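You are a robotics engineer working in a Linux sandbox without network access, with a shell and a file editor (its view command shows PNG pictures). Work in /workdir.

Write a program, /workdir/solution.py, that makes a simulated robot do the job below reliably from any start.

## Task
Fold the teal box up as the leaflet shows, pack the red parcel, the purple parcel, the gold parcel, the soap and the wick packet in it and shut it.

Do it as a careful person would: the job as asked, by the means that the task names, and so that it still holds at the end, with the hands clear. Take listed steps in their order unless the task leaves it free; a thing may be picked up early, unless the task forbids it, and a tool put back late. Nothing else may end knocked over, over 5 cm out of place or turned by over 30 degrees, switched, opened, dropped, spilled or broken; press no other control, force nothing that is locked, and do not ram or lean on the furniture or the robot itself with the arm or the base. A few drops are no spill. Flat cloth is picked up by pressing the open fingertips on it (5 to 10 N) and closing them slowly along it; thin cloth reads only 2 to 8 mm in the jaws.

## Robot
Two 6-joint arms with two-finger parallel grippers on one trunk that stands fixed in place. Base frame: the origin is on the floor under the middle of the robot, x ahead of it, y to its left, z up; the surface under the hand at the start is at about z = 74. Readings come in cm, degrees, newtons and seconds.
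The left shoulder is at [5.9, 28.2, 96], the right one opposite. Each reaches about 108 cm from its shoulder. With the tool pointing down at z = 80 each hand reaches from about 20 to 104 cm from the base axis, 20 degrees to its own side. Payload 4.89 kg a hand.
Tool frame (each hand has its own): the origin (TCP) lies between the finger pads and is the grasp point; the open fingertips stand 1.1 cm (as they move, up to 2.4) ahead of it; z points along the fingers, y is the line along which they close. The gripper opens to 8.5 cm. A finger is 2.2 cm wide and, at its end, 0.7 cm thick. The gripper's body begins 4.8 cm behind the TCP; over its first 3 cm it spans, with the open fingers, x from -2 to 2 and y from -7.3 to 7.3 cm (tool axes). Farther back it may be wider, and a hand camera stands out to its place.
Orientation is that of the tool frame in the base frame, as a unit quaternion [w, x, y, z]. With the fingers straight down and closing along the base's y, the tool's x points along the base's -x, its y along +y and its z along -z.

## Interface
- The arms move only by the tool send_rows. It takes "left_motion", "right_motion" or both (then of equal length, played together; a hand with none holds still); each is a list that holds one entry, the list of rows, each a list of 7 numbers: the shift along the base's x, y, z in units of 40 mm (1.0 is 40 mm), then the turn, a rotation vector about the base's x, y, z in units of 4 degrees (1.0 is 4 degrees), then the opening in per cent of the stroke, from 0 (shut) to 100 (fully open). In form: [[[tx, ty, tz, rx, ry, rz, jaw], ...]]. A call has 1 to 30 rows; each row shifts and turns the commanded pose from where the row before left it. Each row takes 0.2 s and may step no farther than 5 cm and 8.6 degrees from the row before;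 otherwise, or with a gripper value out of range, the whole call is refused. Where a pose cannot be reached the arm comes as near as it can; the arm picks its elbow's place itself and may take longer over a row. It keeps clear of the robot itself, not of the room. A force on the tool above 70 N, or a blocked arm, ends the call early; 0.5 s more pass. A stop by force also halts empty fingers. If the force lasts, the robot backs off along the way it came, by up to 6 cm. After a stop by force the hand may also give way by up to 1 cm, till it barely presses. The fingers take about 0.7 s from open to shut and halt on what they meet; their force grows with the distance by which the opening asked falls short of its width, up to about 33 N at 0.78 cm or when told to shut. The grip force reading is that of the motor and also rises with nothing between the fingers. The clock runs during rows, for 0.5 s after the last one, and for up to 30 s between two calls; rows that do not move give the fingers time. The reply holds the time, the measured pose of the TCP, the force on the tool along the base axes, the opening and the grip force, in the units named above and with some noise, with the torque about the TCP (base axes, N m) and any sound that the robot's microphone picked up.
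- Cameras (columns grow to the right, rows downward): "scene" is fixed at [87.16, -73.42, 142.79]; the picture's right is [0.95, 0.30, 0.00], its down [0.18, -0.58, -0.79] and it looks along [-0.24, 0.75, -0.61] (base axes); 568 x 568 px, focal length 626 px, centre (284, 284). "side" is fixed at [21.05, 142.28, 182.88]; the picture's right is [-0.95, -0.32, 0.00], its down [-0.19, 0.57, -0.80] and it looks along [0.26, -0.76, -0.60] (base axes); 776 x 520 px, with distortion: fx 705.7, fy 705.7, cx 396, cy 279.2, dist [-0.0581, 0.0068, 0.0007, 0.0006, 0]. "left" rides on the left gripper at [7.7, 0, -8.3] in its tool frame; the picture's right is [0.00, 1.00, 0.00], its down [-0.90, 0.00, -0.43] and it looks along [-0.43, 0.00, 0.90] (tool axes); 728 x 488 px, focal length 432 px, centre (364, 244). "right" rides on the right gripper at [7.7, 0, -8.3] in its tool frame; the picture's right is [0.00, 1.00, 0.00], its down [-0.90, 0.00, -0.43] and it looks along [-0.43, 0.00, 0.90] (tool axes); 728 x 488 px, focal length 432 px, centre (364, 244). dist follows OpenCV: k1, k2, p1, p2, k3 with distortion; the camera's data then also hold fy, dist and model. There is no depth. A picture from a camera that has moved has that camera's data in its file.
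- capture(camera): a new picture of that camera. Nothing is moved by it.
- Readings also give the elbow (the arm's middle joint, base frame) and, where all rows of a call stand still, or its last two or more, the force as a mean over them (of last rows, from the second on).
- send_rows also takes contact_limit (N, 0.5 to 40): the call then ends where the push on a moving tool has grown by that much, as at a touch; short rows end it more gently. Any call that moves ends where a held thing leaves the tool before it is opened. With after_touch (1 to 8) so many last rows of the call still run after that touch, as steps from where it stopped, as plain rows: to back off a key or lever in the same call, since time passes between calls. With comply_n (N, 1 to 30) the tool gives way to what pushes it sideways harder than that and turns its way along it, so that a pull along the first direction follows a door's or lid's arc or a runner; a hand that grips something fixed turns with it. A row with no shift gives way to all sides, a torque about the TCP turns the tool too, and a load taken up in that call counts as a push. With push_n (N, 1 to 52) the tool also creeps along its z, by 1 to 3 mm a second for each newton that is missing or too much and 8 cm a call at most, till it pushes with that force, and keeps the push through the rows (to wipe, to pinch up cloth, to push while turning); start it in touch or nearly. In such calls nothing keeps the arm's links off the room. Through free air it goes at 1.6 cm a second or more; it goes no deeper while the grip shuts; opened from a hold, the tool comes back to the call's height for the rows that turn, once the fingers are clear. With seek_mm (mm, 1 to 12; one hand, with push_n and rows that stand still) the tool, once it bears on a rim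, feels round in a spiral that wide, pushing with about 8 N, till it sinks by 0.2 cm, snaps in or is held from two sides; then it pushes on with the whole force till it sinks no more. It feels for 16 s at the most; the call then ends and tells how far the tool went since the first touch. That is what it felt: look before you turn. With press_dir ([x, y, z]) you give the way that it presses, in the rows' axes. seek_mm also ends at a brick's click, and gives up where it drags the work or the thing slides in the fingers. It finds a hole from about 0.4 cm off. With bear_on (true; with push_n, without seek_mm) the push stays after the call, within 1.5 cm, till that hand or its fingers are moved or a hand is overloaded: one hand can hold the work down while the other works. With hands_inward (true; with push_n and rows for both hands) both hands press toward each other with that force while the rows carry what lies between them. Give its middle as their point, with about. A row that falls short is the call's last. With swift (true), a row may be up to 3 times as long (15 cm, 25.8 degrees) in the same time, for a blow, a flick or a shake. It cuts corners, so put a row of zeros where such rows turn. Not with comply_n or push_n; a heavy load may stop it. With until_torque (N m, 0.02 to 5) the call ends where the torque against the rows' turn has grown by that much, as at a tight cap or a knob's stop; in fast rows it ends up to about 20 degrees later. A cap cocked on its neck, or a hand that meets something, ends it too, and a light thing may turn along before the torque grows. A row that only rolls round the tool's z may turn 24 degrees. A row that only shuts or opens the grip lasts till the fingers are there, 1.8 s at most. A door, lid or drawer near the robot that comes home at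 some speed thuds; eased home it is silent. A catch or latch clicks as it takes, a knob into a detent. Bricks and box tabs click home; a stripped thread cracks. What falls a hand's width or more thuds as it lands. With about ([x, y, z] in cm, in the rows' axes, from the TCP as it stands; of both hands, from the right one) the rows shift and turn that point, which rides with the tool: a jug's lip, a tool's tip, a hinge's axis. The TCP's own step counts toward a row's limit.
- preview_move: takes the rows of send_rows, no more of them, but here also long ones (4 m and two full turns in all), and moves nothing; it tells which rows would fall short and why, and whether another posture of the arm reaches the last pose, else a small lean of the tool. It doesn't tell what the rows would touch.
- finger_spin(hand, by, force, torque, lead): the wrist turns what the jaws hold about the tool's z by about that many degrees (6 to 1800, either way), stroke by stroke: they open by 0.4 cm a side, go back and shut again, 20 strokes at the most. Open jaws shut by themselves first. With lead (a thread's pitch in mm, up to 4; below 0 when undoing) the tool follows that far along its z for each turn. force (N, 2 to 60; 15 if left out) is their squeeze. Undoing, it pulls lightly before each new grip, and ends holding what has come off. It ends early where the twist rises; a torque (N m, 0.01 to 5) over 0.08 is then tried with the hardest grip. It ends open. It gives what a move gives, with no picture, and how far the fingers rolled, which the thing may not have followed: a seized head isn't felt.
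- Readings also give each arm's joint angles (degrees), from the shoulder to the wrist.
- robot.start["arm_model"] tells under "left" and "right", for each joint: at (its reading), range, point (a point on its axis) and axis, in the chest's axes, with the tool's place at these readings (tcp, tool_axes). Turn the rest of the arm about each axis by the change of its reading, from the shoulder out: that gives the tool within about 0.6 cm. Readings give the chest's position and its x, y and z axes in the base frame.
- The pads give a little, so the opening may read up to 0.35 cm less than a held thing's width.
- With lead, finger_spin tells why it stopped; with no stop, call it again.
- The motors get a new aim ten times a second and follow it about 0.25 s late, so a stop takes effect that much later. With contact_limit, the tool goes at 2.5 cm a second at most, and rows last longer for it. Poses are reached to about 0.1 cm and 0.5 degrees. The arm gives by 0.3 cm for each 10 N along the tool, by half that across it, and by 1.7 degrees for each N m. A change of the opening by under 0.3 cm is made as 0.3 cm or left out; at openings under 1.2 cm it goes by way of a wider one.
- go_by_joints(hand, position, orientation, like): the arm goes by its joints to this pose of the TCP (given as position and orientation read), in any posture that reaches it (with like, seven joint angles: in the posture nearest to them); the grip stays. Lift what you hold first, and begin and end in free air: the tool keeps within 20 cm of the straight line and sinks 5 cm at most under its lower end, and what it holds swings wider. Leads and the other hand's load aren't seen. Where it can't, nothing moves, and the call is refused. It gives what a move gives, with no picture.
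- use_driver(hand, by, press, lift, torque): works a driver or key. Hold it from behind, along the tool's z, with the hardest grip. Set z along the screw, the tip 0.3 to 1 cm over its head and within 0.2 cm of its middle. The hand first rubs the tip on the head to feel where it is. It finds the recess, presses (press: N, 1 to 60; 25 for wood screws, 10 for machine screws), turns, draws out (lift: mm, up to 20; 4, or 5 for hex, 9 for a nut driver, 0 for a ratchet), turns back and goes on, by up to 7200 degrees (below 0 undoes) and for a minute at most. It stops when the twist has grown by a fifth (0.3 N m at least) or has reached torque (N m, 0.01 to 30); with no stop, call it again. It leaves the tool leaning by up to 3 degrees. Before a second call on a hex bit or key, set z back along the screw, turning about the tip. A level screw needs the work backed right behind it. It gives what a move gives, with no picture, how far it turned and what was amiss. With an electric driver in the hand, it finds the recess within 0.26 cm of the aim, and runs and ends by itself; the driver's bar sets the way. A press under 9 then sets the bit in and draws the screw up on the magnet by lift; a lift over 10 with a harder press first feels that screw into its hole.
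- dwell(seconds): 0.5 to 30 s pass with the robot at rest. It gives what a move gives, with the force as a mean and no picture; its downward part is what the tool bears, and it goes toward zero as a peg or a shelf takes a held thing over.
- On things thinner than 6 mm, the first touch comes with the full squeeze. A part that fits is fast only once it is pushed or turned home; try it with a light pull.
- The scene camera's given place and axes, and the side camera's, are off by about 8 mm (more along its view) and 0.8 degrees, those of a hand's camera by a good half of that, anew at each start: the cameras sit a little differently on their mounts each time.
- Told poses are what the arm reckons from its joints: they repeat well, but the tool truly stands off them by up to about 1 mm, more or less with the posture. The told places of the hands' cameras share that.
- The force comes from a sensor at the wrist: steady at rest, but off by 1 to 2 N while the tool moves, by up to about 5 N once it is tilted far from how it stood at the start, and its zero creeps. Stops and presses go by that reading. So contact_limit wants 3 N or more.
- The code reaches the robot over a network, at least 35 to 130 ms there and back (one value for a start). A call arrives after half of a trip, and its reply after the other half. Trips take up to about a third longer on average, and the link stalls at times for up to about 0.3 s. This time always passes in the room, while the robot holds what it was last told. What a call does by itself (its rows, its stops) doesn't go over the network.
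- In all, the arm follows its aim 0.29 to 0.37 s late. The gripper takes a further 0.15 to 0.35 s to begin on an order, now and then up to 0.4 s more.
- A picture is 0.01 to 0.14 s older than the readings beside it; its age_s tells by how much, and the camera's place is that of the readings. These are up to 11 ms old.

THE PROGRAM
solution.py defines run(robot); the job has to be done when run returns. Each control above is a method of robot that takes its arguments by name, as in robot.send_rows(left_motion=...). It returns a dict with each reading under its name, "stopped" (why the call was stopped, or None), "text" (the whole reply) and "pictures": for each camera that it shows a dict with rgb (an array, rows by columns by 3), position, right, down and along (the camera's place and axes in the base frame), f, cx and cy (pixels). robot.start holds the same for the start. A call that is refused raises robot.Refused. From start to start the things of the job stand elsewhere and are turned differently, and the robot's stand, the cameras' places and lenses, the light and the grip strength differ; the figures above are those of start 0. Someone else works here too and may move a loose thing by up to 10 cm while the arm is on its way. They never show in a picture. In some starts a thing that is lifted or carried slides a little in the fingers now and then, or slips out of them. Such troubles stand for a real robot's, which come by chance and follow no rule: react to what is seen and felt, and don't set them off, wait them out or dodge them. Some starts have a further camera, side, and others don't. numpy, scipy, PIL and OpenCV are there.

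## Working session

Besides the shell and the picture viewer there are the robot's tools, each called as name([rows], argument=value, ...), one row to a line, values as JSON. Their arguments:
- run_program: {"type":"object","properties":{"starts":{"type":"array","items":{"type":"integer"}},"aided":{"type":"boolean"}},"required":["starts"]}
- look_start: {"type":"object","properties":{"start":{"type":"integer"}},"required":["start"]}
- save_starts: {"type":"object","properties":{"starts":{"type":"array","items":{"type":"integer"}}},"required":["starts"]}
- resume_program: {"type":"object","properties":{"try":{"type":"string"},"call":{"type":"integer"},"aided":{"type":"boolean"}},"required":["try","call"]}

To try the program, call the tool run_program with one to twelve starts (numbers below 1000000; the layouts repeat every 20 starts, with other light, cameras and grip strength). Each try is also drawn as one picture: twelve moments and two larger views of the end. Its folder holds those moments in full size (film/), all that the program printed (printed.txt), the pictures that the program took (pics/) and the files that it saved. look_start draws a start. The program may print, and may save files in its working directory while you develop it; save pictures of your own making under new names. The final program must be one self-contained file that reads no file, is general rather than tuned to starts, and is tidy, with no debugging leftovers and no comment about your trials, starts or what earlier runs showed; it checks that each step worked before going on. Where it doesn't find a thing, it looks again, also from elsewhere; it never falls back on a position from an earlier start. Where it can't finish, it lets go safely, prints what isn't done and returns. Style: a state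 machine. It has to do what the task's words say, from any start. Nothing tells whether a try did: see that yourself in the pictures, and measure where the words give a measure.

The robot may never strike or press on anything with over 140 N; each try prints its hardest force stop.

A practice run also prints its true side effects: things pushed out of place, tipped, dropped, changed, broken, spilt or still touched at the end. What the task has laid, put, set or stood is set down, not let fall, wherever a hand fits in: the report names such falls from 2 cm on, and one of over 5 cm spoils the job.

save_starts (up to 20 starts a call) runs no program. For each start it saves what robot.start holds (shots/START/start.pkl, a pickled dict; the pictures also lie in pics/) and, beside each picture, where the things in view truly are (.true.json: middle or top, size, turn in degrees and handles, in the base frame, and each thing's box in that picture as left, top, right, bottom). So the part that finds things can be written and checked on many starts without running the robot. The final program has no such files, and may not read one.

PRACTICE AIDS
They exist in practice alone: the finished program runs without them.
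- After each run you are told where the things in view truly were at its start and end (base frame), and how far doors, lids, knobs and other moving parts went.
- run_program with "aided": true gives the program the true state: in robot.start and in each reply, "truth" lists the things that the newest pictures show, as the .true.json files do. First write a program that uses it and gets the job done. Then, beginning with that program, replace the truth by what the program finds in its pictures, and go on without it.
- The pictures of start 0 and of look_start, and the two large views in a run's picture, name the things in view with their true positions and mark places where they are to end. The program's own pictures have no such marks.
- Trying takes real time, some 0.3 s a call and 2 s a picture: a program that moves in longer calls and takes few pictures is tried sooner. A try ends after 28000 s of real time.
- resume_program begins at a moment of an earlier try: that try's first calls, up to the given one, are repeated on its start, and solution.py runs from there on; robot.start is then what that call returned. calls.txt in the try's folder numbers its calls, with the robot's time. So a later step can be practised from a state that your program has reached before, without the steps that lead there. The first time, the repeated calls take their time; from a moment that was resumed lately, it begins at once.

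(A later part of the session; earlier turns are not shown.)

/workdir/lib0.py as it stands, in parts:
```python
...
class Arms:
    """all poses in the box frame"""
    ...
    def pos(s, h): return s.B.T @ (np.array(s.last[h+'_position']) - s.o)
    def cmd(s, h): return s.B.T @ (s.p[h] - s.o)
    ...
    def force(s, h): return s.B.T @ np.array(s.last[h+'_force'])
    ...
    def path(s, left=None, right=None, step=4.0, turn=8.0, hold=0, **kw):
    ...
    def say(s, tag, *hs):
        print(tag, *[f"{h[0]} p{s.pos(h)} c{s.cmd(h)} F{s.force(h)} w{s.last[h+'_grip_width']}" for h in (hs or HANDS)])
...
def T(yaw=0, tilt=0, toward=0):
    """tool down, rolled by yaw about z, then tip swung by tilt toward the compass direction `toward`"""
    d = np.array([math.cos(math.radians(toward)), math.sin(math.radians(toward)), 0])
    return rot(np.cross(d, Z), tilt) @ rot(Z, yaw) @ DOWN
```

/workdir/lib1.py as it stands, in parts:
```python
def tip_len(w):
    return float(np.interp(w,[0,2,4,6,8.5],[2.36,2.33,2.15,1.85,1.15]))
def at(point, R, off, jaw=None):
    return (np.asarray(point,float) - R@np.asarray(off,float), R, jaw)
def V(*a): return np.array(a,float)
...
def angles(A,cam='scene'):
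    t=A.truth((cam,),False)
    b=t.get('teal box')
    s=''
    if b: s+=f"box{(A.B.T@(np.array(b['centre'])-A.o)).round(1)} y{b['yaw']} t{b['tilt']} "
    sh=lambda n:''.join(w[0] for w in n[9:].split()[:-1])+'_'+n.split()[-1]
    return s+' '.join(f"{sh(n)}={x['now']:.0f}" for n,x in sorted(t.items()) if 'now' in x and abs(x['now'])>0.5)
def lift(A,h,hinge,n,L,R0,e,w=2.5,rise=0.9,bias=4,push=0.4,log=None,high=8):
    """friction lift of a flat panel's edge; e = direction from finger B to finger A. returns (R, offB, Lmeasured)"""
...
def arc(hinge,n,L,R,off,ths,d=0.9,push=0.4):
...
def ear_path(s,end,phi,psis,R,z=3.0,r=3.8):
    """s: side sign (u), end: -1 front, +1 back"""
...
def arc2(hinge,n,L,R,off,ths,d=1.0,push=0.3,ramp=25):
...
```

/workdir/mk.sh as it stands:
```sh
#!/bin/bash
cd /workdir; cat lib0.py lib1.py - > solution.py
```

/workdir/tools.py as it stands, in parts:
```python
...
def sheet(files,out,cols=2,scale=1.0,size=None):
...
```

```bash
cd /workdir; ./mk.sh <<'E'
def run(robot):
    A = Arms(robot, [65.1,-3.3,74.], 1.4)
    def log(tag,h='right',cam='right'): print(tag,A.pos(h),A.force(h),A.last[h+'_grip_width'],angles(A,cam))
    RL=T(0,25,-90); off=[0,0,2.36]
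    A.path(left=[at([0,3,15],RL,off,0),at([0,3,1.3],RL,off,0)], right=[([19,-6,24],T(0),30)])
    A.path(left=[(None,)], hold=7, push_n=30, bear_on=True, press_dir=[0,0,-1])
    for s in (1,-1):
        R,o,Lm,H=lift(A,'right',(s*12.2,-4),(s,0),4.85,T(0),(0,1))
        A.path(right=arc(H,(s,0),Lm,R,o,(15,20,25,30,35,40,50,60,70,80,90,100,110,120,130,140)),step=0.6,hold=2); log('140')
        for t in ((150,160,170) if s>0 else (150,160)):
            A.path(right=arc(H,(s,0),Lm,R,o,[t]),step=0.5,hold=2); log(f'th{t}')
        if s<0: robot.dwell(seconds=5)
        A.path(right=arc(H,(s,0),Lm,R,o,(140,120,100))+[at(H+[s*1,0,9],R,o)],step=1); log('free')
    R=T(0)
    for s in (-1,1):
        p0=ear_path(s,-1,80,[-25],R)[0]
        A.path(right=[(V(*p0[0][:2],11),R,0),p0])
        A.path(right=ear_path(s,-1,80,range(-10,141,10),R),step=1,hold=2); log('ear140')
        A.path(right=ear_path(s,-1,80,(130,110,90,70,50),R),step=1)
        A.path(right=[(A.cmd('right')+[0,0,6],)],hold=2); log('free')
    R,o,Lm,H=lift(A,'right',(0,-10.15),(0,-1),10.3,T(90),(1,0),push=0.3,high=9)
    A.path(right=arc2(H,(0,-1),Lm-0.1,R,o,(8,11,14,17,20,25,30,35,40,50,60,70,80,90,95)),step=0.7,hold=2); log('up')
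    A.path(right=arc2(H,(0,-1),Lm-0.1,R,o,(80,65,50,40))+[([0,-22,11],)],step=1.5,hold=2); log('free')
    R=T(0); w=3.2; o=V(0,w/2+0.7,tip_len(w))
    P=lambda x,z: V(0,x-10.15,z)
    A.path(right=[at(P(-9,9),R,o,w/8.5*100),at(P(-9,5),R,o)]); log('ready')
    A.path(right=[at(P(-8.2*np.cos(np.radians(t))-0.6,8.2*np.sin(np.radians(t))),R,o) for t in (45,55,65,75,85,93)],step=0.8,hold=2); log('up')
    for es in ((75,60),(45,30),(15,0)):
        A.path(right=[at(P(0.1+3.0*np.cos(np.radians(e)),5.4+3.0*np.sin(np.radians(e))),R,o) for e in es],step=0.5,hold=2); log(f'e{es[-1]}')
    for z in (4.3,3.2,2.0):
        A.path(right=[at(P(3.1,z),R,o)],step=0.4,hold=2); log(f'z{z}')
    for w in (2.4,1.7,1.2,0.8):
        A.path(right=[([0,-10.15-0.2+w/2,2.0+2.33],R,w/8.5*100)],step=0.15,hold=4); log(f'w{w}')
    A.path(right=[(None,R,30)],hold=4); log('open')
    A.path(right=[(A.cmd('right')+[0,0,9],)],hold=2); log('free'); log('free',cam='scene')
E
```

```text
(no output)
```

run_program(starts=[1], aided=true)

```text
start 1: the program ran to its end; ended at 140 s after 79 calls; force stops 0; side effects: gift pack is still touched; picture: runs/014_start1/film.png
truly, at the start (base frame, cm): teal box middle [65.1, -3.3, 74.1], turned 1.0 degrees; red parcel middle [58.5, -38.3, 75.7], turned -74.0 degrees; teal box inside top [65.1, -3.1, 74.3], turned 1.0 degrees; purple parcel middle [76.4, -32.8, 75.7], turned -113.0 degrees; gold parcel middle [68.7, 54.3, 75.7], turned -157.0 degrees; soap middle [87.5, -40.4, 75.5], turned 32.0 degrees; wick packet middle [83.3, 38.5, 75.5], turned 47.0 degrees; teal box inner wall middle [65.5, -21.4, 74.1], turned to 0.0 degrees (shut 90.0, open 0.0); teal box left front ear middle [50.8, -16.4, 74.1], turned to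 0.0 degrees (shut 90.0, open 0.0); teal box wall top middle [65.5, -18.7, 74.1], turned to -0.0 degrees (shut 90.0, open 0.0); teal box front wall middle [65.4, -15.9, 74.1], turned to -0.0 degrees (shut 90.0, open 0.0); teal box lid middle [64.5, 21.5, 74.1], turned to 0.0 degrees (shut 90.0, open 0.0); teal box left lid wing middle [50.8, 21.5, 74.1], turned to 0.0 degrees (shut 90.0, open 0.0); teal box lid flap middle [64.2, 33.1, 74.1], turned to 0.0 degrees (shut 90.0, open 0.0); teal box back wall middle [64.8, 9.4, 74.1], turned to -0.0 degrees (shut 90.0, open 0.0); teal box left back ear middle [50.2, 9.0, 74.1], turned to 0.0 degrees (shut 90.0, open 0.0)
truly, at the end (base frame, cm): teal box middle [65.4, -3.1, 74.1], turned 2.0 degrees; red parcel middle [58.5, -38.3, 75.7], turned -74.0 degrees; teal box inside top [65.4, -3.0, 74.3], turned 2.0 degrees; purple parcel middle [76.4, -32.8, 75.7], turned -113.0 degrees; gold parcel middle [68.7, 54.3, 75.7], turned -157.0 degrees; soap middle [87.5, -40.4, 75.5], turned 32.0 degrees; wick packet middle [83.3, 38.5, 75.5], turned 47.0 degrees; teal box inner wall middle [65.7, -15.6, 80.9], turned to 37.0 degrees (shut 90.0, open 0.0); teal box wall top middle [65.7, -16.4, 78.4], turned to 21.6 degrees (shut 90.0, open 0.0); teal box back wall middle [65.0, 9.5, 74.2], turned to 0.2 degrees (shut 90.0, open 0.0); teal box front wall middle [65.7, -14.8, 76.1], turned to 52.7 degrees (shut 90.0, open 0.0); teal box left front ear middle [55.9, -13.7, 77.1], turned to 79.6 degrees (shut 90.0, open 0.0); teal box left side middle [52.8, -3.5, 76.6], turned to 79.5 degrees (shut 90.0, open 0.0); teal box right side middle [77.9, -2.8, 76.6], turned to 80.1 degrees (shut 90.0, open 0.0); teal box right front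 ear middle [75.4, -13.2, 77.1], turned to 80.0 degrees (shut 90.0, open 0.0); teal box left back ear middle [51.7, 9.0, 76.4], turned to -15.6 degrees (shut 90.0, open 0.0)
truly, parts that move: teal box inner wall turns from 90 (shut) to 0 (open) degrees: 0 at the start, 0 to 65.8 on the way, 37 at the end; teal box left front ear turns from 90 (shut) to 0 (open) degrees: 0 at the start, -35.2 to 139.9 on the way, 79.6 at the end; teal box wall top turns from 90 (shut) to 0 (open) degrees: -0 at the start, -0 to 44.8 on the way, 21.6 at the end; teal box front wall turns from 90 (shut) to 0 (open) degrees: -0 at the start, -0 to 94 on the way, 52.7 at the end; teal box lid turns from 90 (shut) to 0 (open) degrees: 0 at the start, -0.1 to 0 on the way, -0.1 at the end; teal box left lid wing turns from 90 (shut) to 0 (open) degrees: 0 at the start, 0 to 0 on the way, 0 at the end; teal box lid flap turns from 90 (shut) to 0 (open) degrees: 0 at the start, 0 to 0 on the way, 0 at the end; teal box back wall turns from 90 (shut) to 0 (open) degrees: -0 at the start, -0 to 0.2 on the way, 0.2 at the end
45 i_wall=1 lb_ear=-16 lf_ear=75 l_side=78 rb_ear=-26 r_side=79 w_top=1
ready [ -0.1  -21.34   7.25] [-0.61 -0.29  0.8 ] 3.21 box[0.3 0.1 0.1] y2.0 t0 f_wall=45 i_wall=1 lb_ear=-16 lf_ear=75 l_side=78 rf_ear=76 r_side=79 w_top=1
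up [ -0.09 -12.62  10.42] [ 0.33 -2.71  0.  ] 3.16 box[0.3 0.1 0.1] y2.0 t0 f_wall=90 i_wall=3 lb_ear=-16 lf_ear=90 l_side=77 rf_ear=90 r_side=79 w_top=4
e60 [ -0.08 -10.85  10.28] [-1.19 -3.87  1.8 ] 3.24 box[0.3 0.1 0.1] y2.0 t0 f_wall=93 i_wall=9 lb_ear=-16 lf_ear=104 l_side=77 rf_ear=106 r_side=79 w_top=11
e30 [-0.07 -9.73  9.34] [ 0.51 -3.61  5.6 ] 3.35 box[0.3 0.1 0.1] y2.0 t0 f_wall=94 i_wall=12 lb_ear=-16 lf_ear=108 l_side=77 rf_ear=112 r_side=79 w_top=15
e0 [-0.02 -9.24  8.01] [-0.07 -2.9   7.8 ] 3.43 box[0.3 0.1 0.1] y2.0 t0 f_wall=94 i_wall=13 lb_ear=-16 lf_ear=108 l_side=77 rf_ear=112 r_side=79 w_top=26
z4.3 [-0.01 -9.1   7.02] [ 1.53  1.06 12.2 ] 3.59 box[0.3 0.1 0.1] y2.0 t0 f_wall=88 i_wall=13 lb_ear=-16 lf_ear=96 l_side=77 rf_ear=94 r_side=79 w_top=43
z3.2 [ 0.02 -9.29  6.53] [-1.87 -2.86 25.5 ] 3.97 box[0.3 0.1 0.1] y2.0 t0 f_wall=85 i_wall=20 lb_ear=-16 lf_ear=92 l_side=78 rf_ear=89 r_side=80 w_top=45
z2.0 [ 0.01 -9.13  5.15] [-0.99  0.52 21.2 ] 4.67 box[0.3 0.1 0.1] y2.0 t0 f_wall=85 i_wall=36 lb_ear=-16 lf_ear=92 l_side=79 rf_ear=88 r_side=80 w_top=44
w2.4 [ 0.01 -9.06  5.11] [-0.13 -1.2  19.3 ] 4.56 box[0.3 0.1 0.1] y2.0 t0 f_wall=85 i_wall=39 lb_ear=-16 lf_ear=92 l_side=79 rf_ear=88 r_side=80 w_top=43
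w1.7 [ 0.01 -9.39  5.08] [ 0.36 -1.51 15.9 ] 4.51 box[0.3 0.1 0.1] y2.0 t0 f_wall=81 i_wall=45 lb_ear=-16 lf_ear=88 l_side=80 rf_ear=88 r_side=80 w_top=41
w1.2 [ 0.01 -9.65  5.04] [-0.27 -2.69 16.1 ] 4.48 box[0.3 0.1 0.1] y2.0 t0 f_wall=78 i_wall=51 lb_ear=-16 lf_ear=87 l_side=80 rf_ear=87 r_side=80 w_top=38
w0.8 [-0.   -9.97  4.94] [-0.39 -3.49 14.3 ] 4.4 box[0.3 0.1 0.1] y2.0 t0 f_wall=75 i_wall=61 lb_ear=-16 lf_ear=86 l_side=80 rf_ear=86 r_side=80 w_top=33
open [  0.01 -10.     4.96] [-3.33 -1.02  2.8 ] 4.35 box[0.3 0.1 0.1] y2.0 t0 f_wall=75 i_wall=66 lb_ear=-16 lf_ear=86 l_side=80 rf_ear=86 r_side=80 w_top=28
STOP stopped in row 3 (right hand): the held thing left the tool; the commanded pose is now the
free [-0.12 -9.89 11.94] [-1.1   0.13 -0.1 ] 2.73 box[0.3 0.2 0.1] y2.0 t0 f_wall=53 i_wall=37 lb_ear=-16 lf_ear=80 l_side=80 rf_ear=80 r_side=80 w_top=22
free [-0.12 -9.89 11.94] [-1.1   0.13 -0.1 ] 2.73 box[0.3 0.2 0.1] y2.0 t0 f_wall=53 i_wall=37 lb_ear=-16 lf_ear=80 l_side=80 rf_ear=80 r_side=80 w_top=22
```

```bash
cd /workdir; head -18 runs/014_start1/printed.txt | cut -c1-200; grep -n capture runs/014_start1/calls.txt | tail -18 | tr '\n' ';'; ls runs/014_start1/pics/*right.png | tail -9 | xargs -n1 basename | tr '\n' ' '; python3 - <<'E'
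import glob,sys
sys.path.insert(0,'/workdir')
from tools import *
fs=sorted(glob.glob('/workdir/runs/014_start1/pics/*_right.png'))[-10:]
sheet([fs[i] for i in (0,1,2,3,5,7)],'/workdir/tmp/s.png',3,0.7)
E
```

```text
140 [10.58 -4.71  5.6 ] [ 3.4  -0.18  4.3 ] 2.57 box[0.  0.  0.1] y1.0 t0 rb_ear=-1 rf_ear=-1 r_side=135
th150 [10.26 -4.78  5.27] [ 6.06 -1.75  7.8 ] 2.57 box[0.  0.  0.1] y1.0 t0 rb_ear=-12 rf_ear=-12 r_side=141
th160 [10.06 -4.85  4.92] [ 6.06 -5.65 12.8 ] 2.65 box[0.  0.  0.1] y1.0 t0 rb_ear=-26 rf_ear=-26 r_side=146
th170 [ 9.86 -5.02  4.36] [ 4.38 -9.01 14.8 ] 2.73 box[0.  0.  0.1] y1.0 t0 rb_ear=-49 rf_ear=-49 r_side=153
free [14.29 -4.58 11.65] [-0.61 -0.29 -0.7 ] 2.57 box[0.  0.  0.1] y1.0 t0 rb_ear=-26 rf_ear=-26 r_side=85
140 [-10.56  -4.52   5.58] [-2.82 -0.93  4.2 ] 2.57 box[ 0.3 -0.   0.1] y2.0 t0 l_side=134 rb_ear=-26 r_side=85
th150 [-10.23  -4.63   5.17] [-5.68 -3.36  8.8 ] 2.59 box[ 0.3 -0.   0.1] y2.0 t0 lb_ear=-11 lf_ear=-11 l_side=140 rb_ear=-26 r_side=85
th160 [-9.95 -4.75  4.78] [-7.86 -6.51 13.7 ] 2.65 box[ 0.3 -0.   0.1] y2.0 t0 lb_ear=-27 lf_ear=-27 l_side=146 rb_ear=-26 r_side=85
free [-14.38  -4.63  11.65] [-0.02 -0.9  -0.5 ] 2.57 box[ 0.3 -0.   0.1] y1.0 t0 lb_ear=-16 lf_ear=-16 l_side=87 rb_ear=-26 r_side=85
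ear140 [-8.83 -8.09  5.37] [-0.22 -0.99  0.5 ] 0.0 box[ 0.3 -0.   0.1] y2.0 t0 lb_ear=-16 lf_ear=140 l_side=84 rb_ear=-26 r_side=85
free [-11.03 -13.64  11.36] [-0.4  -0.09 -0.2 ] 0.0 box[ 0.3 -0.   0.1] y2.0 t0 lb_ear=-16 lf_ear=73 l_side=80 rb_ear=-26 r_side=85
ear140 [ 8.73 -8.    5.39] [-1.03 -1.28  0.3 ] 0.0 box[ 0.3 -0.   0.1] y2.0 t0 lb_ear=-16 l_side=80 rb_ear=-26 rf_ear=134 r_side=85
free [ 10.9  -13.55  11.4 ] [-0.5  -0.19 -0.1 ] 0.0 box[ 0.3 -0.   0.1] y2.0 t0 lb_ear=-16 l_side=80 rb_ear=-26 rf_ear=69 r_side=81
up [ -0.44 -11.27  11.23] [-0.81 -4.48 -1.  ] 2.48 box[0.3 0.1 0.1] y2.0 t0 f_wall=91 i_wall=6 lb_ear=-16 lf_ear=92 l_side=78 rf_ear=92 r_side=79 w_top=8
free [ -0.09 -21.94  10.96] [-0.  -0.2 -0.4] 2.48 box[0.3 0.1 0.1] y2.0 t0 f_wall=45 i_wall=1 lb_ear=-16 lf_ear=75 l_side=78 rb_ear=-26 r_side=79 w_top=1
ready [ -0.1  -21.34   7.25] [-0.61 -0.29  0.8 ] 3.21 box[0.3 0.1 0.1] y2.0 t0 f_wall=45 i_wall=1 lb_ear=-16 lf_ear=75 l_side=78 rf_ear=76 r_side=79 w_top=1
up [ -0.09 -12.62  10.42] [ 0.33 -2.71  0.  ] 3.16 box[0.3 0.1 0.1] y2.0 t0 f_wall=90 i_wall=3 lb_ear=-16 lf_ear=90 l_side=77 rf_ear=90 r_side=79 w_top=4
e60 [ -0.08 -10.85  10.28] [-1.19 -3.87  1.8 ] 3.24 box[0.3 0.1 0.1] y2.0 t0 f_wall=93 i_wall=9 lb_ear=-16 lf_ear=104 l_side=77 rf_ear=106 r_side=79 w_top=11
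41:41 76.8 s capture;48:48 94.4 s capture;50:50 97.7 s capture;52:52 101.1 s capture;54:54 105.0 s capture;56:56 107.2 s capture;58:58 109.2 s capture;60:60 111.1 s capture;62:62 113.5 s capture;64:64 115.8 s capture;66:66 117.8 s capture;68:68 119.7 s capture;70:70 121.9 s capture;72:72 123.9 s capture;74:74 130.6 s capture;76:76 138.4 s capture;78:78 139.5 s capture;79:79 139.6 s capture;078_right.png 080_right.png 082_right.png 085_right.png 087_right.png 089_right.png 092_right.png 095_right.png 097_right.png 
```

View /workdir/tmp/s.png

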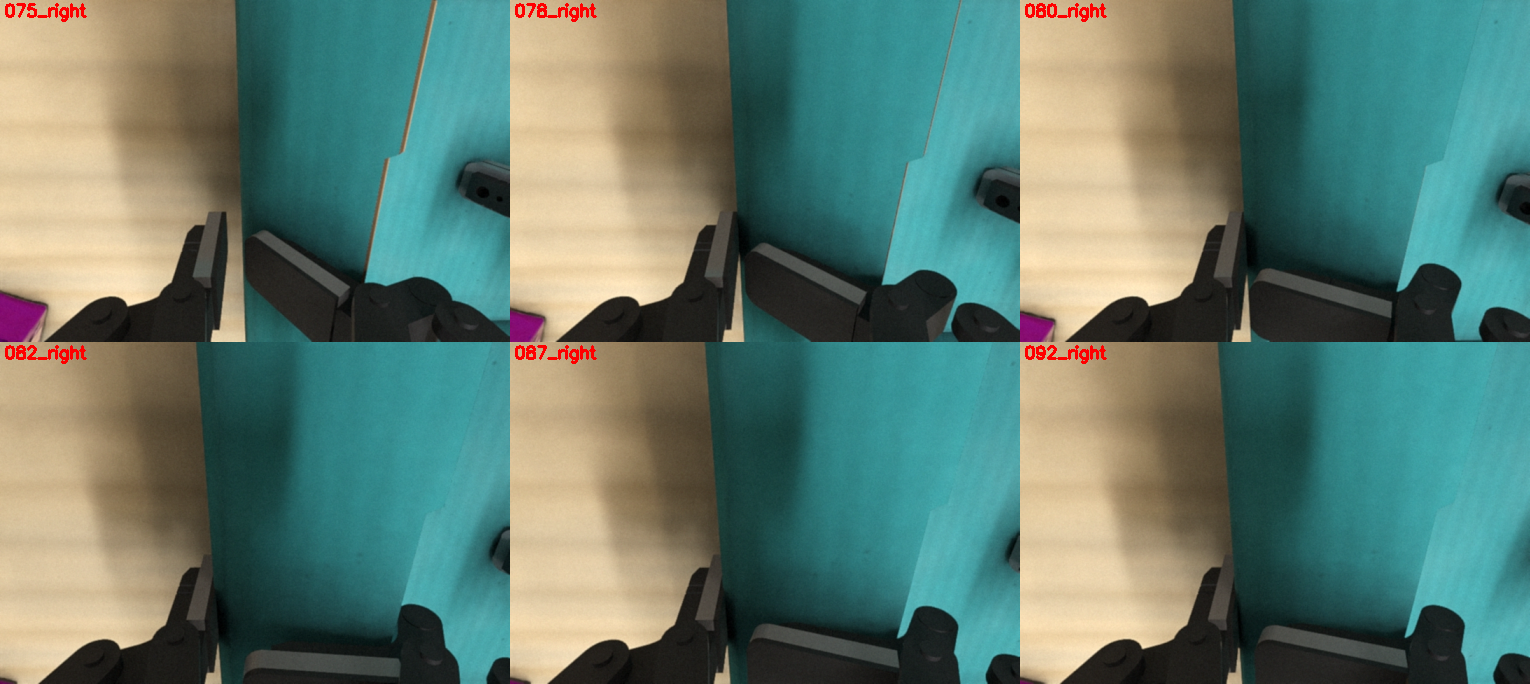

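```bash
cd /workdir
cat >> lib1.py <<'E'
FING=np.array([[x,y,2.36] for x in (-1.1,1.1) for y in (-.7,.7)]+[[x,y,1.46] for x in (-1.1,1.1) for y in (-1.5,1.5)])
def touch(P,m,R,gap=0):
    """closed fingertip centre over P, resting on the plane through P with outward normal m"""
    m=np.asarray(m,float); d=np.max(-((FING-[0,0,2.36])@R.T)@m)
    return at(np.asarray(P,float)+m*(d+gap),R,[0,0,2.36],0)
def cs(a): return np.cos(np.radians(a)),np.sin(np.radians(a))
E
./mk.sh <<'E'
def run(robot):
    A = Arms(robot, [65.4,-3.15,74.], 1.8)
    def log(tag,cam='right'): print(tag,A.pos('right'),A.force('right'),A.pos('left'),A.force('left'),angles(A,cam))
    R=T(90,20,90)
    P=lambda u,x,z: V(u,x-10.15,z)
    def wall(u,a,r,R,gap=0):
        c,s=cs(a); return touch(P(u,-r*c,0.14+r*s),V(0,-s,-c),R,0.14+gap)
    def inner(u,e,r,R,gap=0):
        c,s=cs(e); x0=np.interp(e,[-90,0,90],[0.7,0.5,0]); z0=np.interp(e,[-90,0,90],[5.04,5.2,5.5])
        return touch(P(u,x0+r*c,z0+r*s),V(0,-s,c),R,0.14+gap)
    A.path(right=[([3,-23,11],R,0),wall(3,45,8,R,1.5)])
    A.path(right=[wall(3,a,8.3,R) for a in (55,65,75,85,92)],step=0.8,hold=2); log('up')
    for es in ((70,60),(45,30),(15,0),(-10,)):
        A.path(right=[inner(3,e,3.3,R) for e in es],step=0.5,hold=2); log(f'e{es[-1]}')
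    RL=T(0,35,-90)
    A.path(left=[(A.cmd('left')+[0,1,3],),at([-3.5,-1,9],RL,[0,0,2.36]),inner(-3.5,-10,3.0,RL,2)],step=2)
    A.path(left=[inner(-3.5,-15,3.0,RL)],step=0.5,hold=2); log('L on')
    RS=T(90,10,90)
    A.path(right=[(A.cmd('right')+[0,-1,2],),wall(3,90,8,RS,2),wall(-3.5,90,3.3,RS,2)],step=1.5)
    A.path(right=[wall(-3.5,90,3.3,RS)],step=0.5,hold=2); log('R behind')
    for e in (-30,-45,-60,-75,-90):
        A.path(left=[inner(-3.5,e,3.0,RL)],step=0.4,hold=2); log(f'e{e}')
    for g in (0.3,0.6,0.9):
        A.path(left=[inner(-3.5,-90,3.0,RL,-g)],right=[wall(-3.5,90,3.3,RS,-g)],step=0.2,hold=2); log(f'g{g}')
    A.path(left=[inner(-3.5,-90,3.0,RL,3)],right=[wall(-3.5,90,3.3,RS,3)],step=0.4,hold=2); log('free'); log('free','left'); log('free','scene')
E
```

```text
(no output)
```

resume_program(try="014_start1", call=49, aided=true)

```text
start 1: the program ran to its end; ended at 139 s after 37 calls; force stops 1, the hardest at 70 N; side effects: none; picture: runs/015_start1/film.png
truly, at the start (base frame, cm): teal box middle [65.1, -3.3, 74.1], turned 1.0 degrees; red parcel middle [58.5, -38.3, 75.7], turned -74.0 degrees; teal box inside top [65.1, -3.1, 74.3], turned 1.0 degrees; purple parcel middle [76.4, -32.8, 75.7], turned -113.0 degrees; gold parcel middle [68.7, 54.3, 75.7], turned -157.0 degrees; soap middle [87.5, -40.4, 75.5], turned 32.0 degrees; wick packet middle [83.3, 38.5, 75.5], turned 47.0 degrees; teal box inner wall middle [65.5, -21.4, 74.1], turned to 0.0 degrees (shut 90.0, open 0.0); teal box left front ear middle [50.8, -16.4, 74.1], turned to 0.0 degrees (shut 90.0, open 0.0); teal box wall top middle [65.5, -18.7, 74.1], turned to -0.0 degrees (shut 90.0, open 0.0); teal box front wall middle [65.4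, -15.9, 74.1], turned to -0.0 degrees (shut 90.0, open 0.0); teal box lid middle [64.5, 21.5, 74.1], turned to 0.0 degrees (shut 90.0, open 0.0); teal box left lid wing middle [50.8, 21.5, 74.1], turned to 0.0 degrees (shut 90.0, open 0.0); teal box lid flap middle [64.2, 33.1, 74.1], turned to 0.0 degrees (shut 90.0, open 0.0); teal box back wall middle [64.8, 9.4, 74.1], turned to -0.0 degrees (shut 90.0, open 0.0); teal box left back ear middle [50.2, 9.0, 74.1], turned to 0.0 degrees (shut 90.0, open 0.0)
truly, at the end (base frame, cm): teal box middle [62.7, -0.6, 74.2], turned 11.0 degrees; red parcel middle [58.5, -38.3, 75.7], turned -74.0 degrees; teal box inside top [62.6, -0.5, 74.3], turned 11.0 degrees; purple parcel middle [76.4, -32.8, 75.7], turned -113.0 degrees; gold parcel middle [68.7, 54.3, 75.7], turned -157.0 degrees; soap middle [87.5, -40.4, 75.5], turned 32.0 degrees; wick packet middle [83.3, 38.5, 75.5], turned 47.0 degrees; teal box inner wall middle [65.3, -13.8, 81.2], turned to -1.1 degrees (shut 90.0, open 0.0); teal box front wall middle [64.9, -12.0, 76.1], turned to 54.1 degrees (shut 90.0, open 0.0); teal box wall top middle [65.2, -13.5, 78.5], turned to 30.1 degrees (shut 90.0, open 0.0); teal box left front ear middle [55.1, -12.7, 77.1], turned to 79.6 degrees (shut 90.0, open 0.0); teal box right front ear middle [74.3, -8.9, 77.1], turned to 79.4 degrees (shut 90.0, open 0.0); teal box left side middle [50.3, -3.1, 76.6], turned to 78.8 degrees (shut 90.0, open 0.0); teal box right side middle [75.1, 1.8, 76.6], turned to 78.6 degrees (shut 90.0, open 0.0); teal box back wall middle [60.2, 11.8, 74.2], turned to -0.1 degrees (shut 90.0, open 0.0); teal box left back ear middle [47.2, 9.0, 76.4], turned to -15.7 degrees (shut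 90.0, open 0.0)
truly, parts that move: teal box inner wall turns from 90 (shut) to 0 (open) degrees: 0 at the start, -1.5 to 12.8 on the way, -1.1 at the end; teal box left front ear turns from 90 (shut) to 0 (open) degrees: 0 at the start, -35.2 to 139.9 on the way, 79.6 at the end; teal box wall top turns from 90 (shut) to 0 (open) degrees: -0 at the start, -0 to 55.6 on the way, 30.1 at the end; teal box front wall turns from 90 (shut) to 0 (open) degrees: -0 at the start, -0 to 96 on the way, 54.1 at the end; teal box lid turns from 90 (shut) to 0 (open) degrees: 0 at the start, -0.1 to 0 on the way, -0.1 at the end; teal box left lid wing turns from 90 (shut) to 0 (open) degrees: 0 at the start, 0 to 0 on the way, 0 at the end; teal box lid flap turns from 90 (shut) to 0 (open) degrees: 0 at the start, 0 to 0 on the way, 0 at the end; teal box back wall turns from 90 (shut) to 0 (open) degrees: -0 at the start, -0.1 to 0.1 on the way, -0.1 at the end
9  0.2 ] [-3.49 -5.64  5.61] [ 0.29 -0.31  0.7 ] box[-3.   3.   0.1] y12.0 t0 f_wall=56 i_wall=2 lb_ear=-16 lf_ear=80 l_side=79 rf_ear=80 r_side=79 w_top=30
   >> ['stops so far: 1, the hardest at 70 N']
e-45 [ -3.41 -11.97   6.79] [-0.13 -1.   -0.1 ] [-3.46 -6.02  5.  ] [ 0.39 -0.21 -0.1 ] box[-3.   3.   0.1] y12.0 t0 f_wall=56 i_wall=2 lb_ear=-16 lf_ear=80 l_side=79 rf_ear=80 r_side=79 w_top=30
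   >> ['stops so far: 1, the hardest at 70 N']
e-60 [ -3.41 -11.97   6.79] [-0.33 -1.09  0.1 ] [-3.54 -6.35  4.6 ] [ 0.89 -0.33  0.  ] box[-3.   3.   0.1] y12.0 t0 f_wall=56 i_wall=2 lb_ear=-16 lf_ear=80 l_side=79 rf_ear=80 r_side=79 w_top=30
   >> ['stops so far: 1, the hardest at 70 N']
e-75 [ -3.41 -11.99   6.79] [-0.45 -1.69  0.1 ] [-3.48 -6.83  4.19] [0.33 1.09 0.7 ] box[-3.   2.9  0.1] y12.0 t0 f_wall=56 i_wall=2 lb_ear=-16 lf_ear=80 l_side=79 rf_ear=80 r_side=79 w_top=31
   >> ['stops so far: 1, the hardest at 70 N']
e-90 [ -3.41 -12.05   6.8 ] [-0.49 -5.89 -0.5 ] [-3.45 -7.14  4.19] [0.21 6.6  6.9 ] box[-2.9  2.8  0.1] y12.0 t0 f_wall=55 i_wall=2 lb_ear=-16 lf_ear=80 l_side=79 rf_ear=80 r_side=79 w_top=32
   >> ['stops so far: 1, the hardest at 70 N']
g0.3 [ -3.37 -11.95   6.86] [ -1.55 -11.06   2.1 ] [-3.43 -7.27  4.24] [-0.79 13.13  8.9 ] box[-2.9  2.8  0.2] y12.0 t0 f_wall=56 i_wall=1 lb_ear=-16 lf_ear=80 l_side=79 rf_ear=80 r_side=79 w_top=35
   >> ['stops so far: 1, the hardest at 70 N']
g0.6 [ -3.35 -11.79   6.98] [ -2.12 -16.64   4.3 ] [-3.37 -7.34  4.33] [-1.85 20.87 10.5 ] box[-2.7  2.7  0.2] y12.0 t0 f_wall=59 i_wall=1 lb_ear=-16 lf_ear=81 l_side=79 rf_ear=81 r_side=79 w_top=40
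   >> ['stops so far: 1, the hardest at 70 N']
g0.9 [ -3.36 -11.69   7.12] [ -1.15 -20.67   6.6 ] [-3.36 -7.41  4.36] [-1.9  25.37 11.  ] box[-2.6  2.6  0.2] y11.0 t0 f_wall=61 i_wall=-2 lb_ear=-16 lf_ear=82 l_side=79 rf_ear=82 r_side=79 w_top=42
   >> ['stops so far: 1, the hardest at 70 N']
free [ -3.38 -14.87   6.8 ] [-1.    0.03 -0.2 ] [-3.51 -4.35  3.84] [ 0.28 -0.61  0.4 ] box[-2.6  2.6  0.2] y11.0 t0 f_wall=54 i_wall=-1 lb_ear=-16 lf_ear=80 l_side=79 rf_ear=79 r_side=79 w_top=30
free [ -3.38 -14.87   6.8 ] [-1.    0.03 -0.2 ] [-3.51 -4.35  3.84] [ 0.28 -0.61  0.4 ] box[-2.6  2.6  0.2] y11.0 t0 f_wall=54 i_wall=-1 lb_ear=-16 lf_ear=80 l_side=79 rf_ear=79 r_side=79 w_top=30
free [ -3.38 -14.87   6.8 ] [-1.    0.03 -0.2 ] [-3.51 -4.35  3.84] [ 0.28 -0.61  0.4 ] box[-2.6  2.6  0.2] y11.0 t0 f_wall=54 i_wall=-1 lb_ear=-16 lf_ear=80 l_side=79 rf_ear=79 r_side=79 w_top=30
```

```bash
cd /workdir; head -12 runs/015_start1/printed.txt | cut -c1-230
```

```text
up [  3.03 -11.85  10.77] [ 0.22 -2.51 -0.3 ] [0.03 3.96 2.57] [ 0.16  1.9  30.7 ] box[-0.  -0.   0.1] y2.0 t0 f_wall=90 i_wall=3 lb_ear=-16 lf_ear=90 l_side=77 rf_ear=90 r_side=79 w_top=4
e60 [  3.04 -10.    10.98] [-0.47 -5.49  0.1 ] [0.03 3.96 2.57] [ 0.46  1.99 30.6 ] box[-0.  -0.   0.1] y2.0 t0 f_wall=94 i_wall=10 lb_ear=-16 lf_ear=107 l_side=77 rf_ear=110 r_side=79 w_top=12
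e30 [ 3.04 -8.01  9.65] [-0.48 -5.59  2.5 ] [0.03 3.96 2.57] [ 0.65  1.68 30.5 ] box[-0.  -0.   0.1] y2.0 t0 f_wall=96 i_wall=13 lb_ear=-16 lf_ear=118 l_side=76 rf_ear=128 r_side=79 w_top=37
e0 [ 3.06 -7.37  8.6 ] [-5.05 -7.95 13.1 ] [0.03 3.96 2.57] [ 1.26  1.96 29.9 ] box[-0.  -0.   0.1] y2.0 t0 f_wall=96 i_wall=12 lb_ear=-16 lf_ear=118 l_side=76 rf_ear=132 r_side=79 w_top=53
e-10 [ 3.06 -7.31  8.51] [-6.92 -9.99 19.5 ] [0.03 3.96 2.57] [ 1.65  1.65 29.6 ] box[-0.  -0.   0.1] y2.0 t0 f_wall=96 i_wall=12 lb_ear=-16 lf_ear=120 l_side=77 rf_ear=132 r_side=79 w_top=56
STOP stopped in row 2 (left hand): the force on the tool passed its limit at 70 N (the readings
   >> ['stops so far: 1, the hardest at 70 N']
L on [ 3.09 -7.39  8.99] [-2.69 -6.02  9.4 ] [-3.49 -5.22  6.41] [ 2.25  4.83 -5.4 ] box[-1.3 -0.8  0.1] y15.0 t0 f_wall=93 i_wall=9 lb_ear=-16 lf_ear=108 l_side=79 rf_ear=107 r_side=79 w_top=54
   >> ['stops so far: 1, the hardest at 70 N']
   >> ['stops so far: 1, the hardest at 70 N']
R behind [ -3.41 -11.96   6.79] [-0.42 -0.79  0.2 ] [-3.53 -5.35  6.61] [ 0.18 -0.61 -0.4 ] box[-3.   2.9  0.1] y12.0 t0 f_wall=56 i_wall=2 lb_ear=-16 lf_ear=80 l_side=79 rf_ear=80 r_side=79 w_top=30
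   >> ['stops so far: 1, the hardest at 70 N']
```

View /workdir/runs/015_start1/film.png

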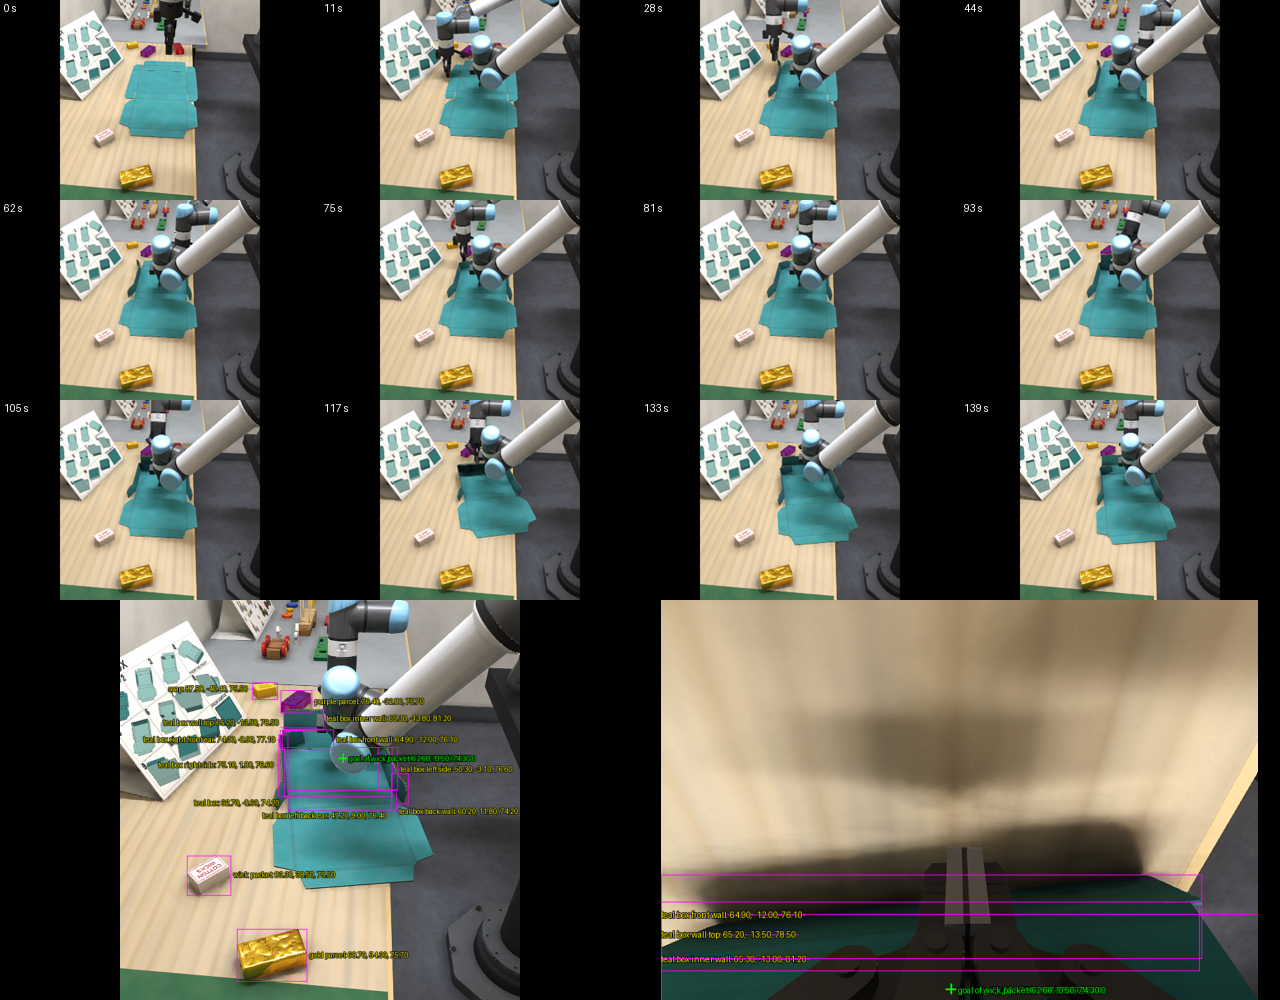

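```bash
cd /workdir; cat >> lib1.py <<'E'
def panel(hinge,n,th,r,R,gap=0):
    c,s=cs(th); n=V(*n,0)
    return touch(V(*hinge[:2],0.14)+(n*c+Z*s)*r,n*s-Z*c,R,0.14+gap)
def fold_flat(A,h,hinge,n,L,R0,e,top,r=None,log=None,wait=3,**kw):
    R,o,Lm,H=lift(A,h,hinge,n,L,R0,e,**kw)
    pts=arc(H,n,Lm,R,o,(15,20,25,30,35,40,50))
    for th in (60,70,80,90):
        c,s=cs(th); pts.append(at(V(*hinge,0.14)+V(*n,0)*(L*c+0.14*s+1.1)+Z*(L*s-1.3),R0,[0,0,2.36],0))
    r=r or L-1.9
    pts+=[panel(hinge,n,t,np.interp(t,[90,130],[L-1.2,r]),R0) for t in list(range(100,int(top),10))+[top]]
    A.path(**{h:pts},step=0.7,hold=int(wait*5))
    if log: log('over')
    A.path(**{h:[panel(hinge,n,t,r+0.5,R0) for t in (140,120,100)]+[panel(hinge,n,80,r+1,R0),panel(hinge,n,80,9,R0)]},step=1.2)
    if log: log('free')
E
./mk.sh <<'E'
def run(robot):
    A = Arms(robot, [65.1,-3.3,74.], 1.4)
    def log(tag,cam='right'): print(tag,A.pos('right'),A.force('right'),angles(A,cam))
    RL=T(0,25,-90); off=[0,0,2.36]
    A.path(left=[at([0,3,15],RL,off,0),at([0,3,1.3],RL,off,0)], right=[([19,-6,24],T(0),30)])
    A.path(left=[(None,)], hold=7, push_n=30, bear_on=True, press_dir=[0,0,-1])
    A.path(left=[(A.cmd('left')+[-0.3,0,-1.4],)],step=0.4,hold=2); A.say('hold','left')
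    for s in (1,-1):
        fold_flat(A,'right',(s*12.2,-4),(s,0),4.85,T(0),(0,1),168,log=log)
    R=T(0)
    for s in (-1,1):
        p0=ear_path(s,-1,88,[-55],R)[0]
        A.path(right=[(V(*p0[0][:2],11),R,0),p0])
        A.path(right=ear_path(s,-1,88,range(-40,141,15),R),step=1,hold=5)
        A.path(right=ear_path(s,-1,88,(130,110,90,70,50),R),step=1)
        A.path(right=[(A.cmd('right')+[0,0,6],)]); log('free')
    R,o,Lm,H=lift(A,'right',(2.5,-10.15),(0,-1),10.3,T(90),(1,0),push=0.3,high=9)
    A.path(right=arc2(H,(0,-1),Lm-0.1,R,o,(8,11,14,17,20,25,30,35,40,50)),step=0.7)
    R=T(90,5,90)
    P=lambda u,x,z: V(u,x-10.15,z)
    def wall(u,a,r,R,gap=0):
        c,s=cs(a); return touch(P(u,-r*c,0.14+r*s),V(0,-s,-c),R,0.14+gap)
    def inner(u,e,r,R,gap=0):
        c,s=cs(e); x0=np.interp(e,[-90,0,90],[0.7,0.5,0]); z0=np.interp(e,[-90,0,90],[5.04,5.2,5.5])
        return touch(P(u,x0+r*c,z0+r*s),V(0,-s,c),R,0.14+gap)
    A.path(right=[at(P(3,-10.2*cs(a)[0]-1.2,10.2*cs(a)[1]-1),R,off,0) for a in (60,70,80,90,95)],step=0.8,hold=2); log('up')
    for es,r in (((70,60),4.0),((45,30),3.7),((15,0),3.3),((-10,),3.1)):
        A.path(right=[inner(3,e,r,R) for e in es],step=0.5,hold=2); log(f'e{es[-1]}')
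E
```

```text
(no output)
```

run_program(starts=[1], aided=true)

```text
start 1: the program ran to its end; ended at 100 s after 46 calls; force stops 0; side effects: gift pack is still touched; gift pack inner is still touched; picture: runs/016_start1/film.png
truly, at the start (base frame, cm): teal box middle [65.1, -3.3, 74.1], turned 1.0 degrees; red parcel middle [58.5, -38.3, 75.7], turned -74.0 degrees; teal box inside top [65.1, -3.1, 74.3], turned 1.0 degrees; purple parcel middle [76.4, -32.8, 75.7], turned -113.0 degrees; gold parcel middle [68.7, 54.3, 75.7], turned -157.0 degrees; soap middle [87.5, -40.4, 75.5], turned 32.0 degrees; wick packet middle [83.3, 38.5, 75.5], turned 47.0 degrees; teal box inner wall middle [65.5, -21.4, 74.1], turned to 0.0 degrees (shut 90.0, open 0.0); teal box left front ear middle [50.8, -16.4, 74.1], turned to 0.0 degrees (shut 90.0, open 0.0); teal box wall top middle [65.5, -18.7, 74.1], turned to -0.0 degrees (shut 90.0, open 0.0); teal box front wall middle [65.4, -15.9, 74.1], turned to -0.0 degrees (shut 90.0, open 0.0); teal box lid middle [64.5, 21.5, 74.1], turned to 0.0 degrees (shut 90.0, open 0.0); teal box left lid wing middle [50.8, 21.5, 74.1], turned to 0.0 degrees (shut 90.0, open 0.0); teal box lid flap middle [64.2, 33.1, 74.1], turned to 0.0 degrees (shut 90.0, open 0.0); teal box back wall middle [64.8, 9.4, 74.1], turned to -0.0 degrees (shut 90.0, open 0.0); teal box left back ear middle [50.2, 9.0, 74.1], turned to 0.0 degrees (shut 90.0, open 0.0)
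truly, at the end (base frame, cm): teal box middle [65.4, -2.3, 74.1], turned 2.0 degrees; red parcel middle [58.5, -38.3, 75.7], turned -74.0 degrees; teal box inside top [65.4, -2.1, 74.3], turned 2.0 degrees; purple parcel middle [76.4, -32.8, 75.7], turned -113.0 degrees; gold parcel middle [68.7, 54.3, 75.7], turned -157.0 degrees; soap middle [87.5, -40.4, 75.5], turned 32.0 degrees; wick packet middle [83.3, 38.5, 75.5], turned 47.0 degrees; teal box inner wall middle [65.7, -9.3, 79.5], turned to 15.9 degrees (shut 90.0, open 0.0); teal box wall top middle [65.8, -12.0, 79.2], turned to 68.3 degrees (shut 90.0, open 0.0); teal box front wall middle [65.8, -12.4, 76.6], turned to 90.6 degrees (shut 90.0, open 0.0); teal box right front ear middle [75.3, -11.1, 76.8], turned to 101.6 degrees (shut 90.0, open 0.0); teal box back wall middle [64.9, 10.4, 74.1], turned to 0.0 degrees (shut 90.0, open 0.0); teal box right side middle [77.8, -1.8, 76.6], turned to 85.0 degrees (shut 90.0, open 0.0); teal box left side middle [50.8, -2.8, 74.2], turned to 1.0 degrees (shut 90.0, open 0.0); teal box right back ear middle [78.9, 10.3, 76.4], turned to -36.0 degrees (shut 90.0, open 0.0); teal box left back ear middle [50.3, 9.7, 74.2], turned to 0.6 degrees (shut 90.0, open 0.0)
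truly, parts that move: teal box inner wall turns from 90 (shut) to 0 (open) degrees: 0 at the start, 0 to 17.2 on the way, 15.9 at the end; teal box left front ear turns from 90 (shut) to 0 (open) degrees: 0 at the start, 0 to 0 on the way, 0 at the end; teal box wall top turns from 90 (shut) to 0 (open) degrees: -0 at the start, -0 to 68.3 on the way, 68.3 at the end; teal box front wall turns from 90 (shut) to 0 (open) degrees: -0 at the start, -0 to 93.3 on the way, 90.6 at the end; teal box lid turns from 90 (shut) to 0 (open) degrees: 0 at the start, -0.1 to 0 on the way, -0 at the end; teal box left lid wing turns from 90 (shut) to 0 (open) degrees: 0 at the start, 0 to 0 on the way, 0 at the end; teal box lid flap turns from 90 (shut) to 0 (open) degrees: 0 at the start, 0 to 0 on the way, 0 at the end; teal box back wall turns from 90 (shut) to 0 (open) degrees: -0 at the start, -0 to 0.2 on the way, 0 at the end
hold l p[0.04 4.05 2.55] c[-0.25  4.02  1.19] F[-8.37  5.31 56.  ] w0.0
over [ 9.7  -4.01  4.02] [ 9.19 -0.62  8.7 ] box[0.  0.  0.1] y1.0 t0 rb_ear=-71 rf_ear=-71 r_side=159
STOP stopped in row 9 (right hand): the held thing left the tool; the commanded pose is now the
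free [14.28 -4.08  6.17] [-0.89  0.42  0.3 ] box[ 0.1 -0.   0.1] y1.0 t0 rb_ear=-36 rf_ear=-36 r_side=89
over [-9.46 -3.88  3.58] [-0.4   0.01  0.5 ] box[ 0.5 -0.   0.1] y2.0 t0 l_side=1 rb_ear=-36 r_side=89
free [-15.24  -3.91  11.27] [-0.71 -0.48 -0.6 ] box[ 0.5 -0.   0.1] y2.0 t0 l_side=1 rb_ear=-36 r_side=89
free [-10.73 -13.5   11.47] [-0.01 -0.3  -0.8 ] box[ 0.5 -0.   0.1] y2.0 t0 l_side=1 rb_ear=-36 r_side=89
free [ 10.48 -13.48  11.52] [-0.8  -0.18 -0.3 ] box[0.2 0.2 0.1] y1.0 t0 l_side=1 rb_ear=-36 rf_ear=71 r_side=84 w_top=1
up [  2.88 -10.53  11.63] [-0.57 -2.79  1.3 ] box[0.3 1.  0.1] y2.0 t0 f_wall=84 i_wall=6 lb_ear=1 l_side=1 rb_ear=-36 rf_ear=88 r_side=82 w_top=7
e60 [ 2.89 -8.96 11.85] [-1.89 -3.65  0.4 ] box[0.3 1.  0.1] y2.0 t0 f_wall=92 i_wall=8 lb_ear=1 l_side=1 rb_ear=-36 rf_ear=102 r_side=82 w_top=9
e30 [ 2.94 -6.97 10.38] [ 0.94 -2.52  5.6 ] box[0.3 1.  0.1] y2.0 t0 f_wall=93 i_wall=13 lb_ear=1 l_side=1 rb_ear=-36 rf_ear=118 r_side=82 w_top=32
e0 [ 2.95 -6.34  8.3 ] [ 0.08 -0.7   8.6 ] box[0.3 1.  0.1] y2.0 t0 f_wall=92 i_wall=17 lb_ear=1 l_side=1 rb_ear=-36 rf_ear=104 r_side=83 w_top=62
e-10 [ 2.96 -6.36  7.99] [-0.46  1.71  8.9 ] box[0.3 1.  0.1] y2.0 t0 f_wall=91 i_wall=16 lb_ear=1 l_side=1 rb_ear=-36 rf_ear=102 r_side=85 w_top=68
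```

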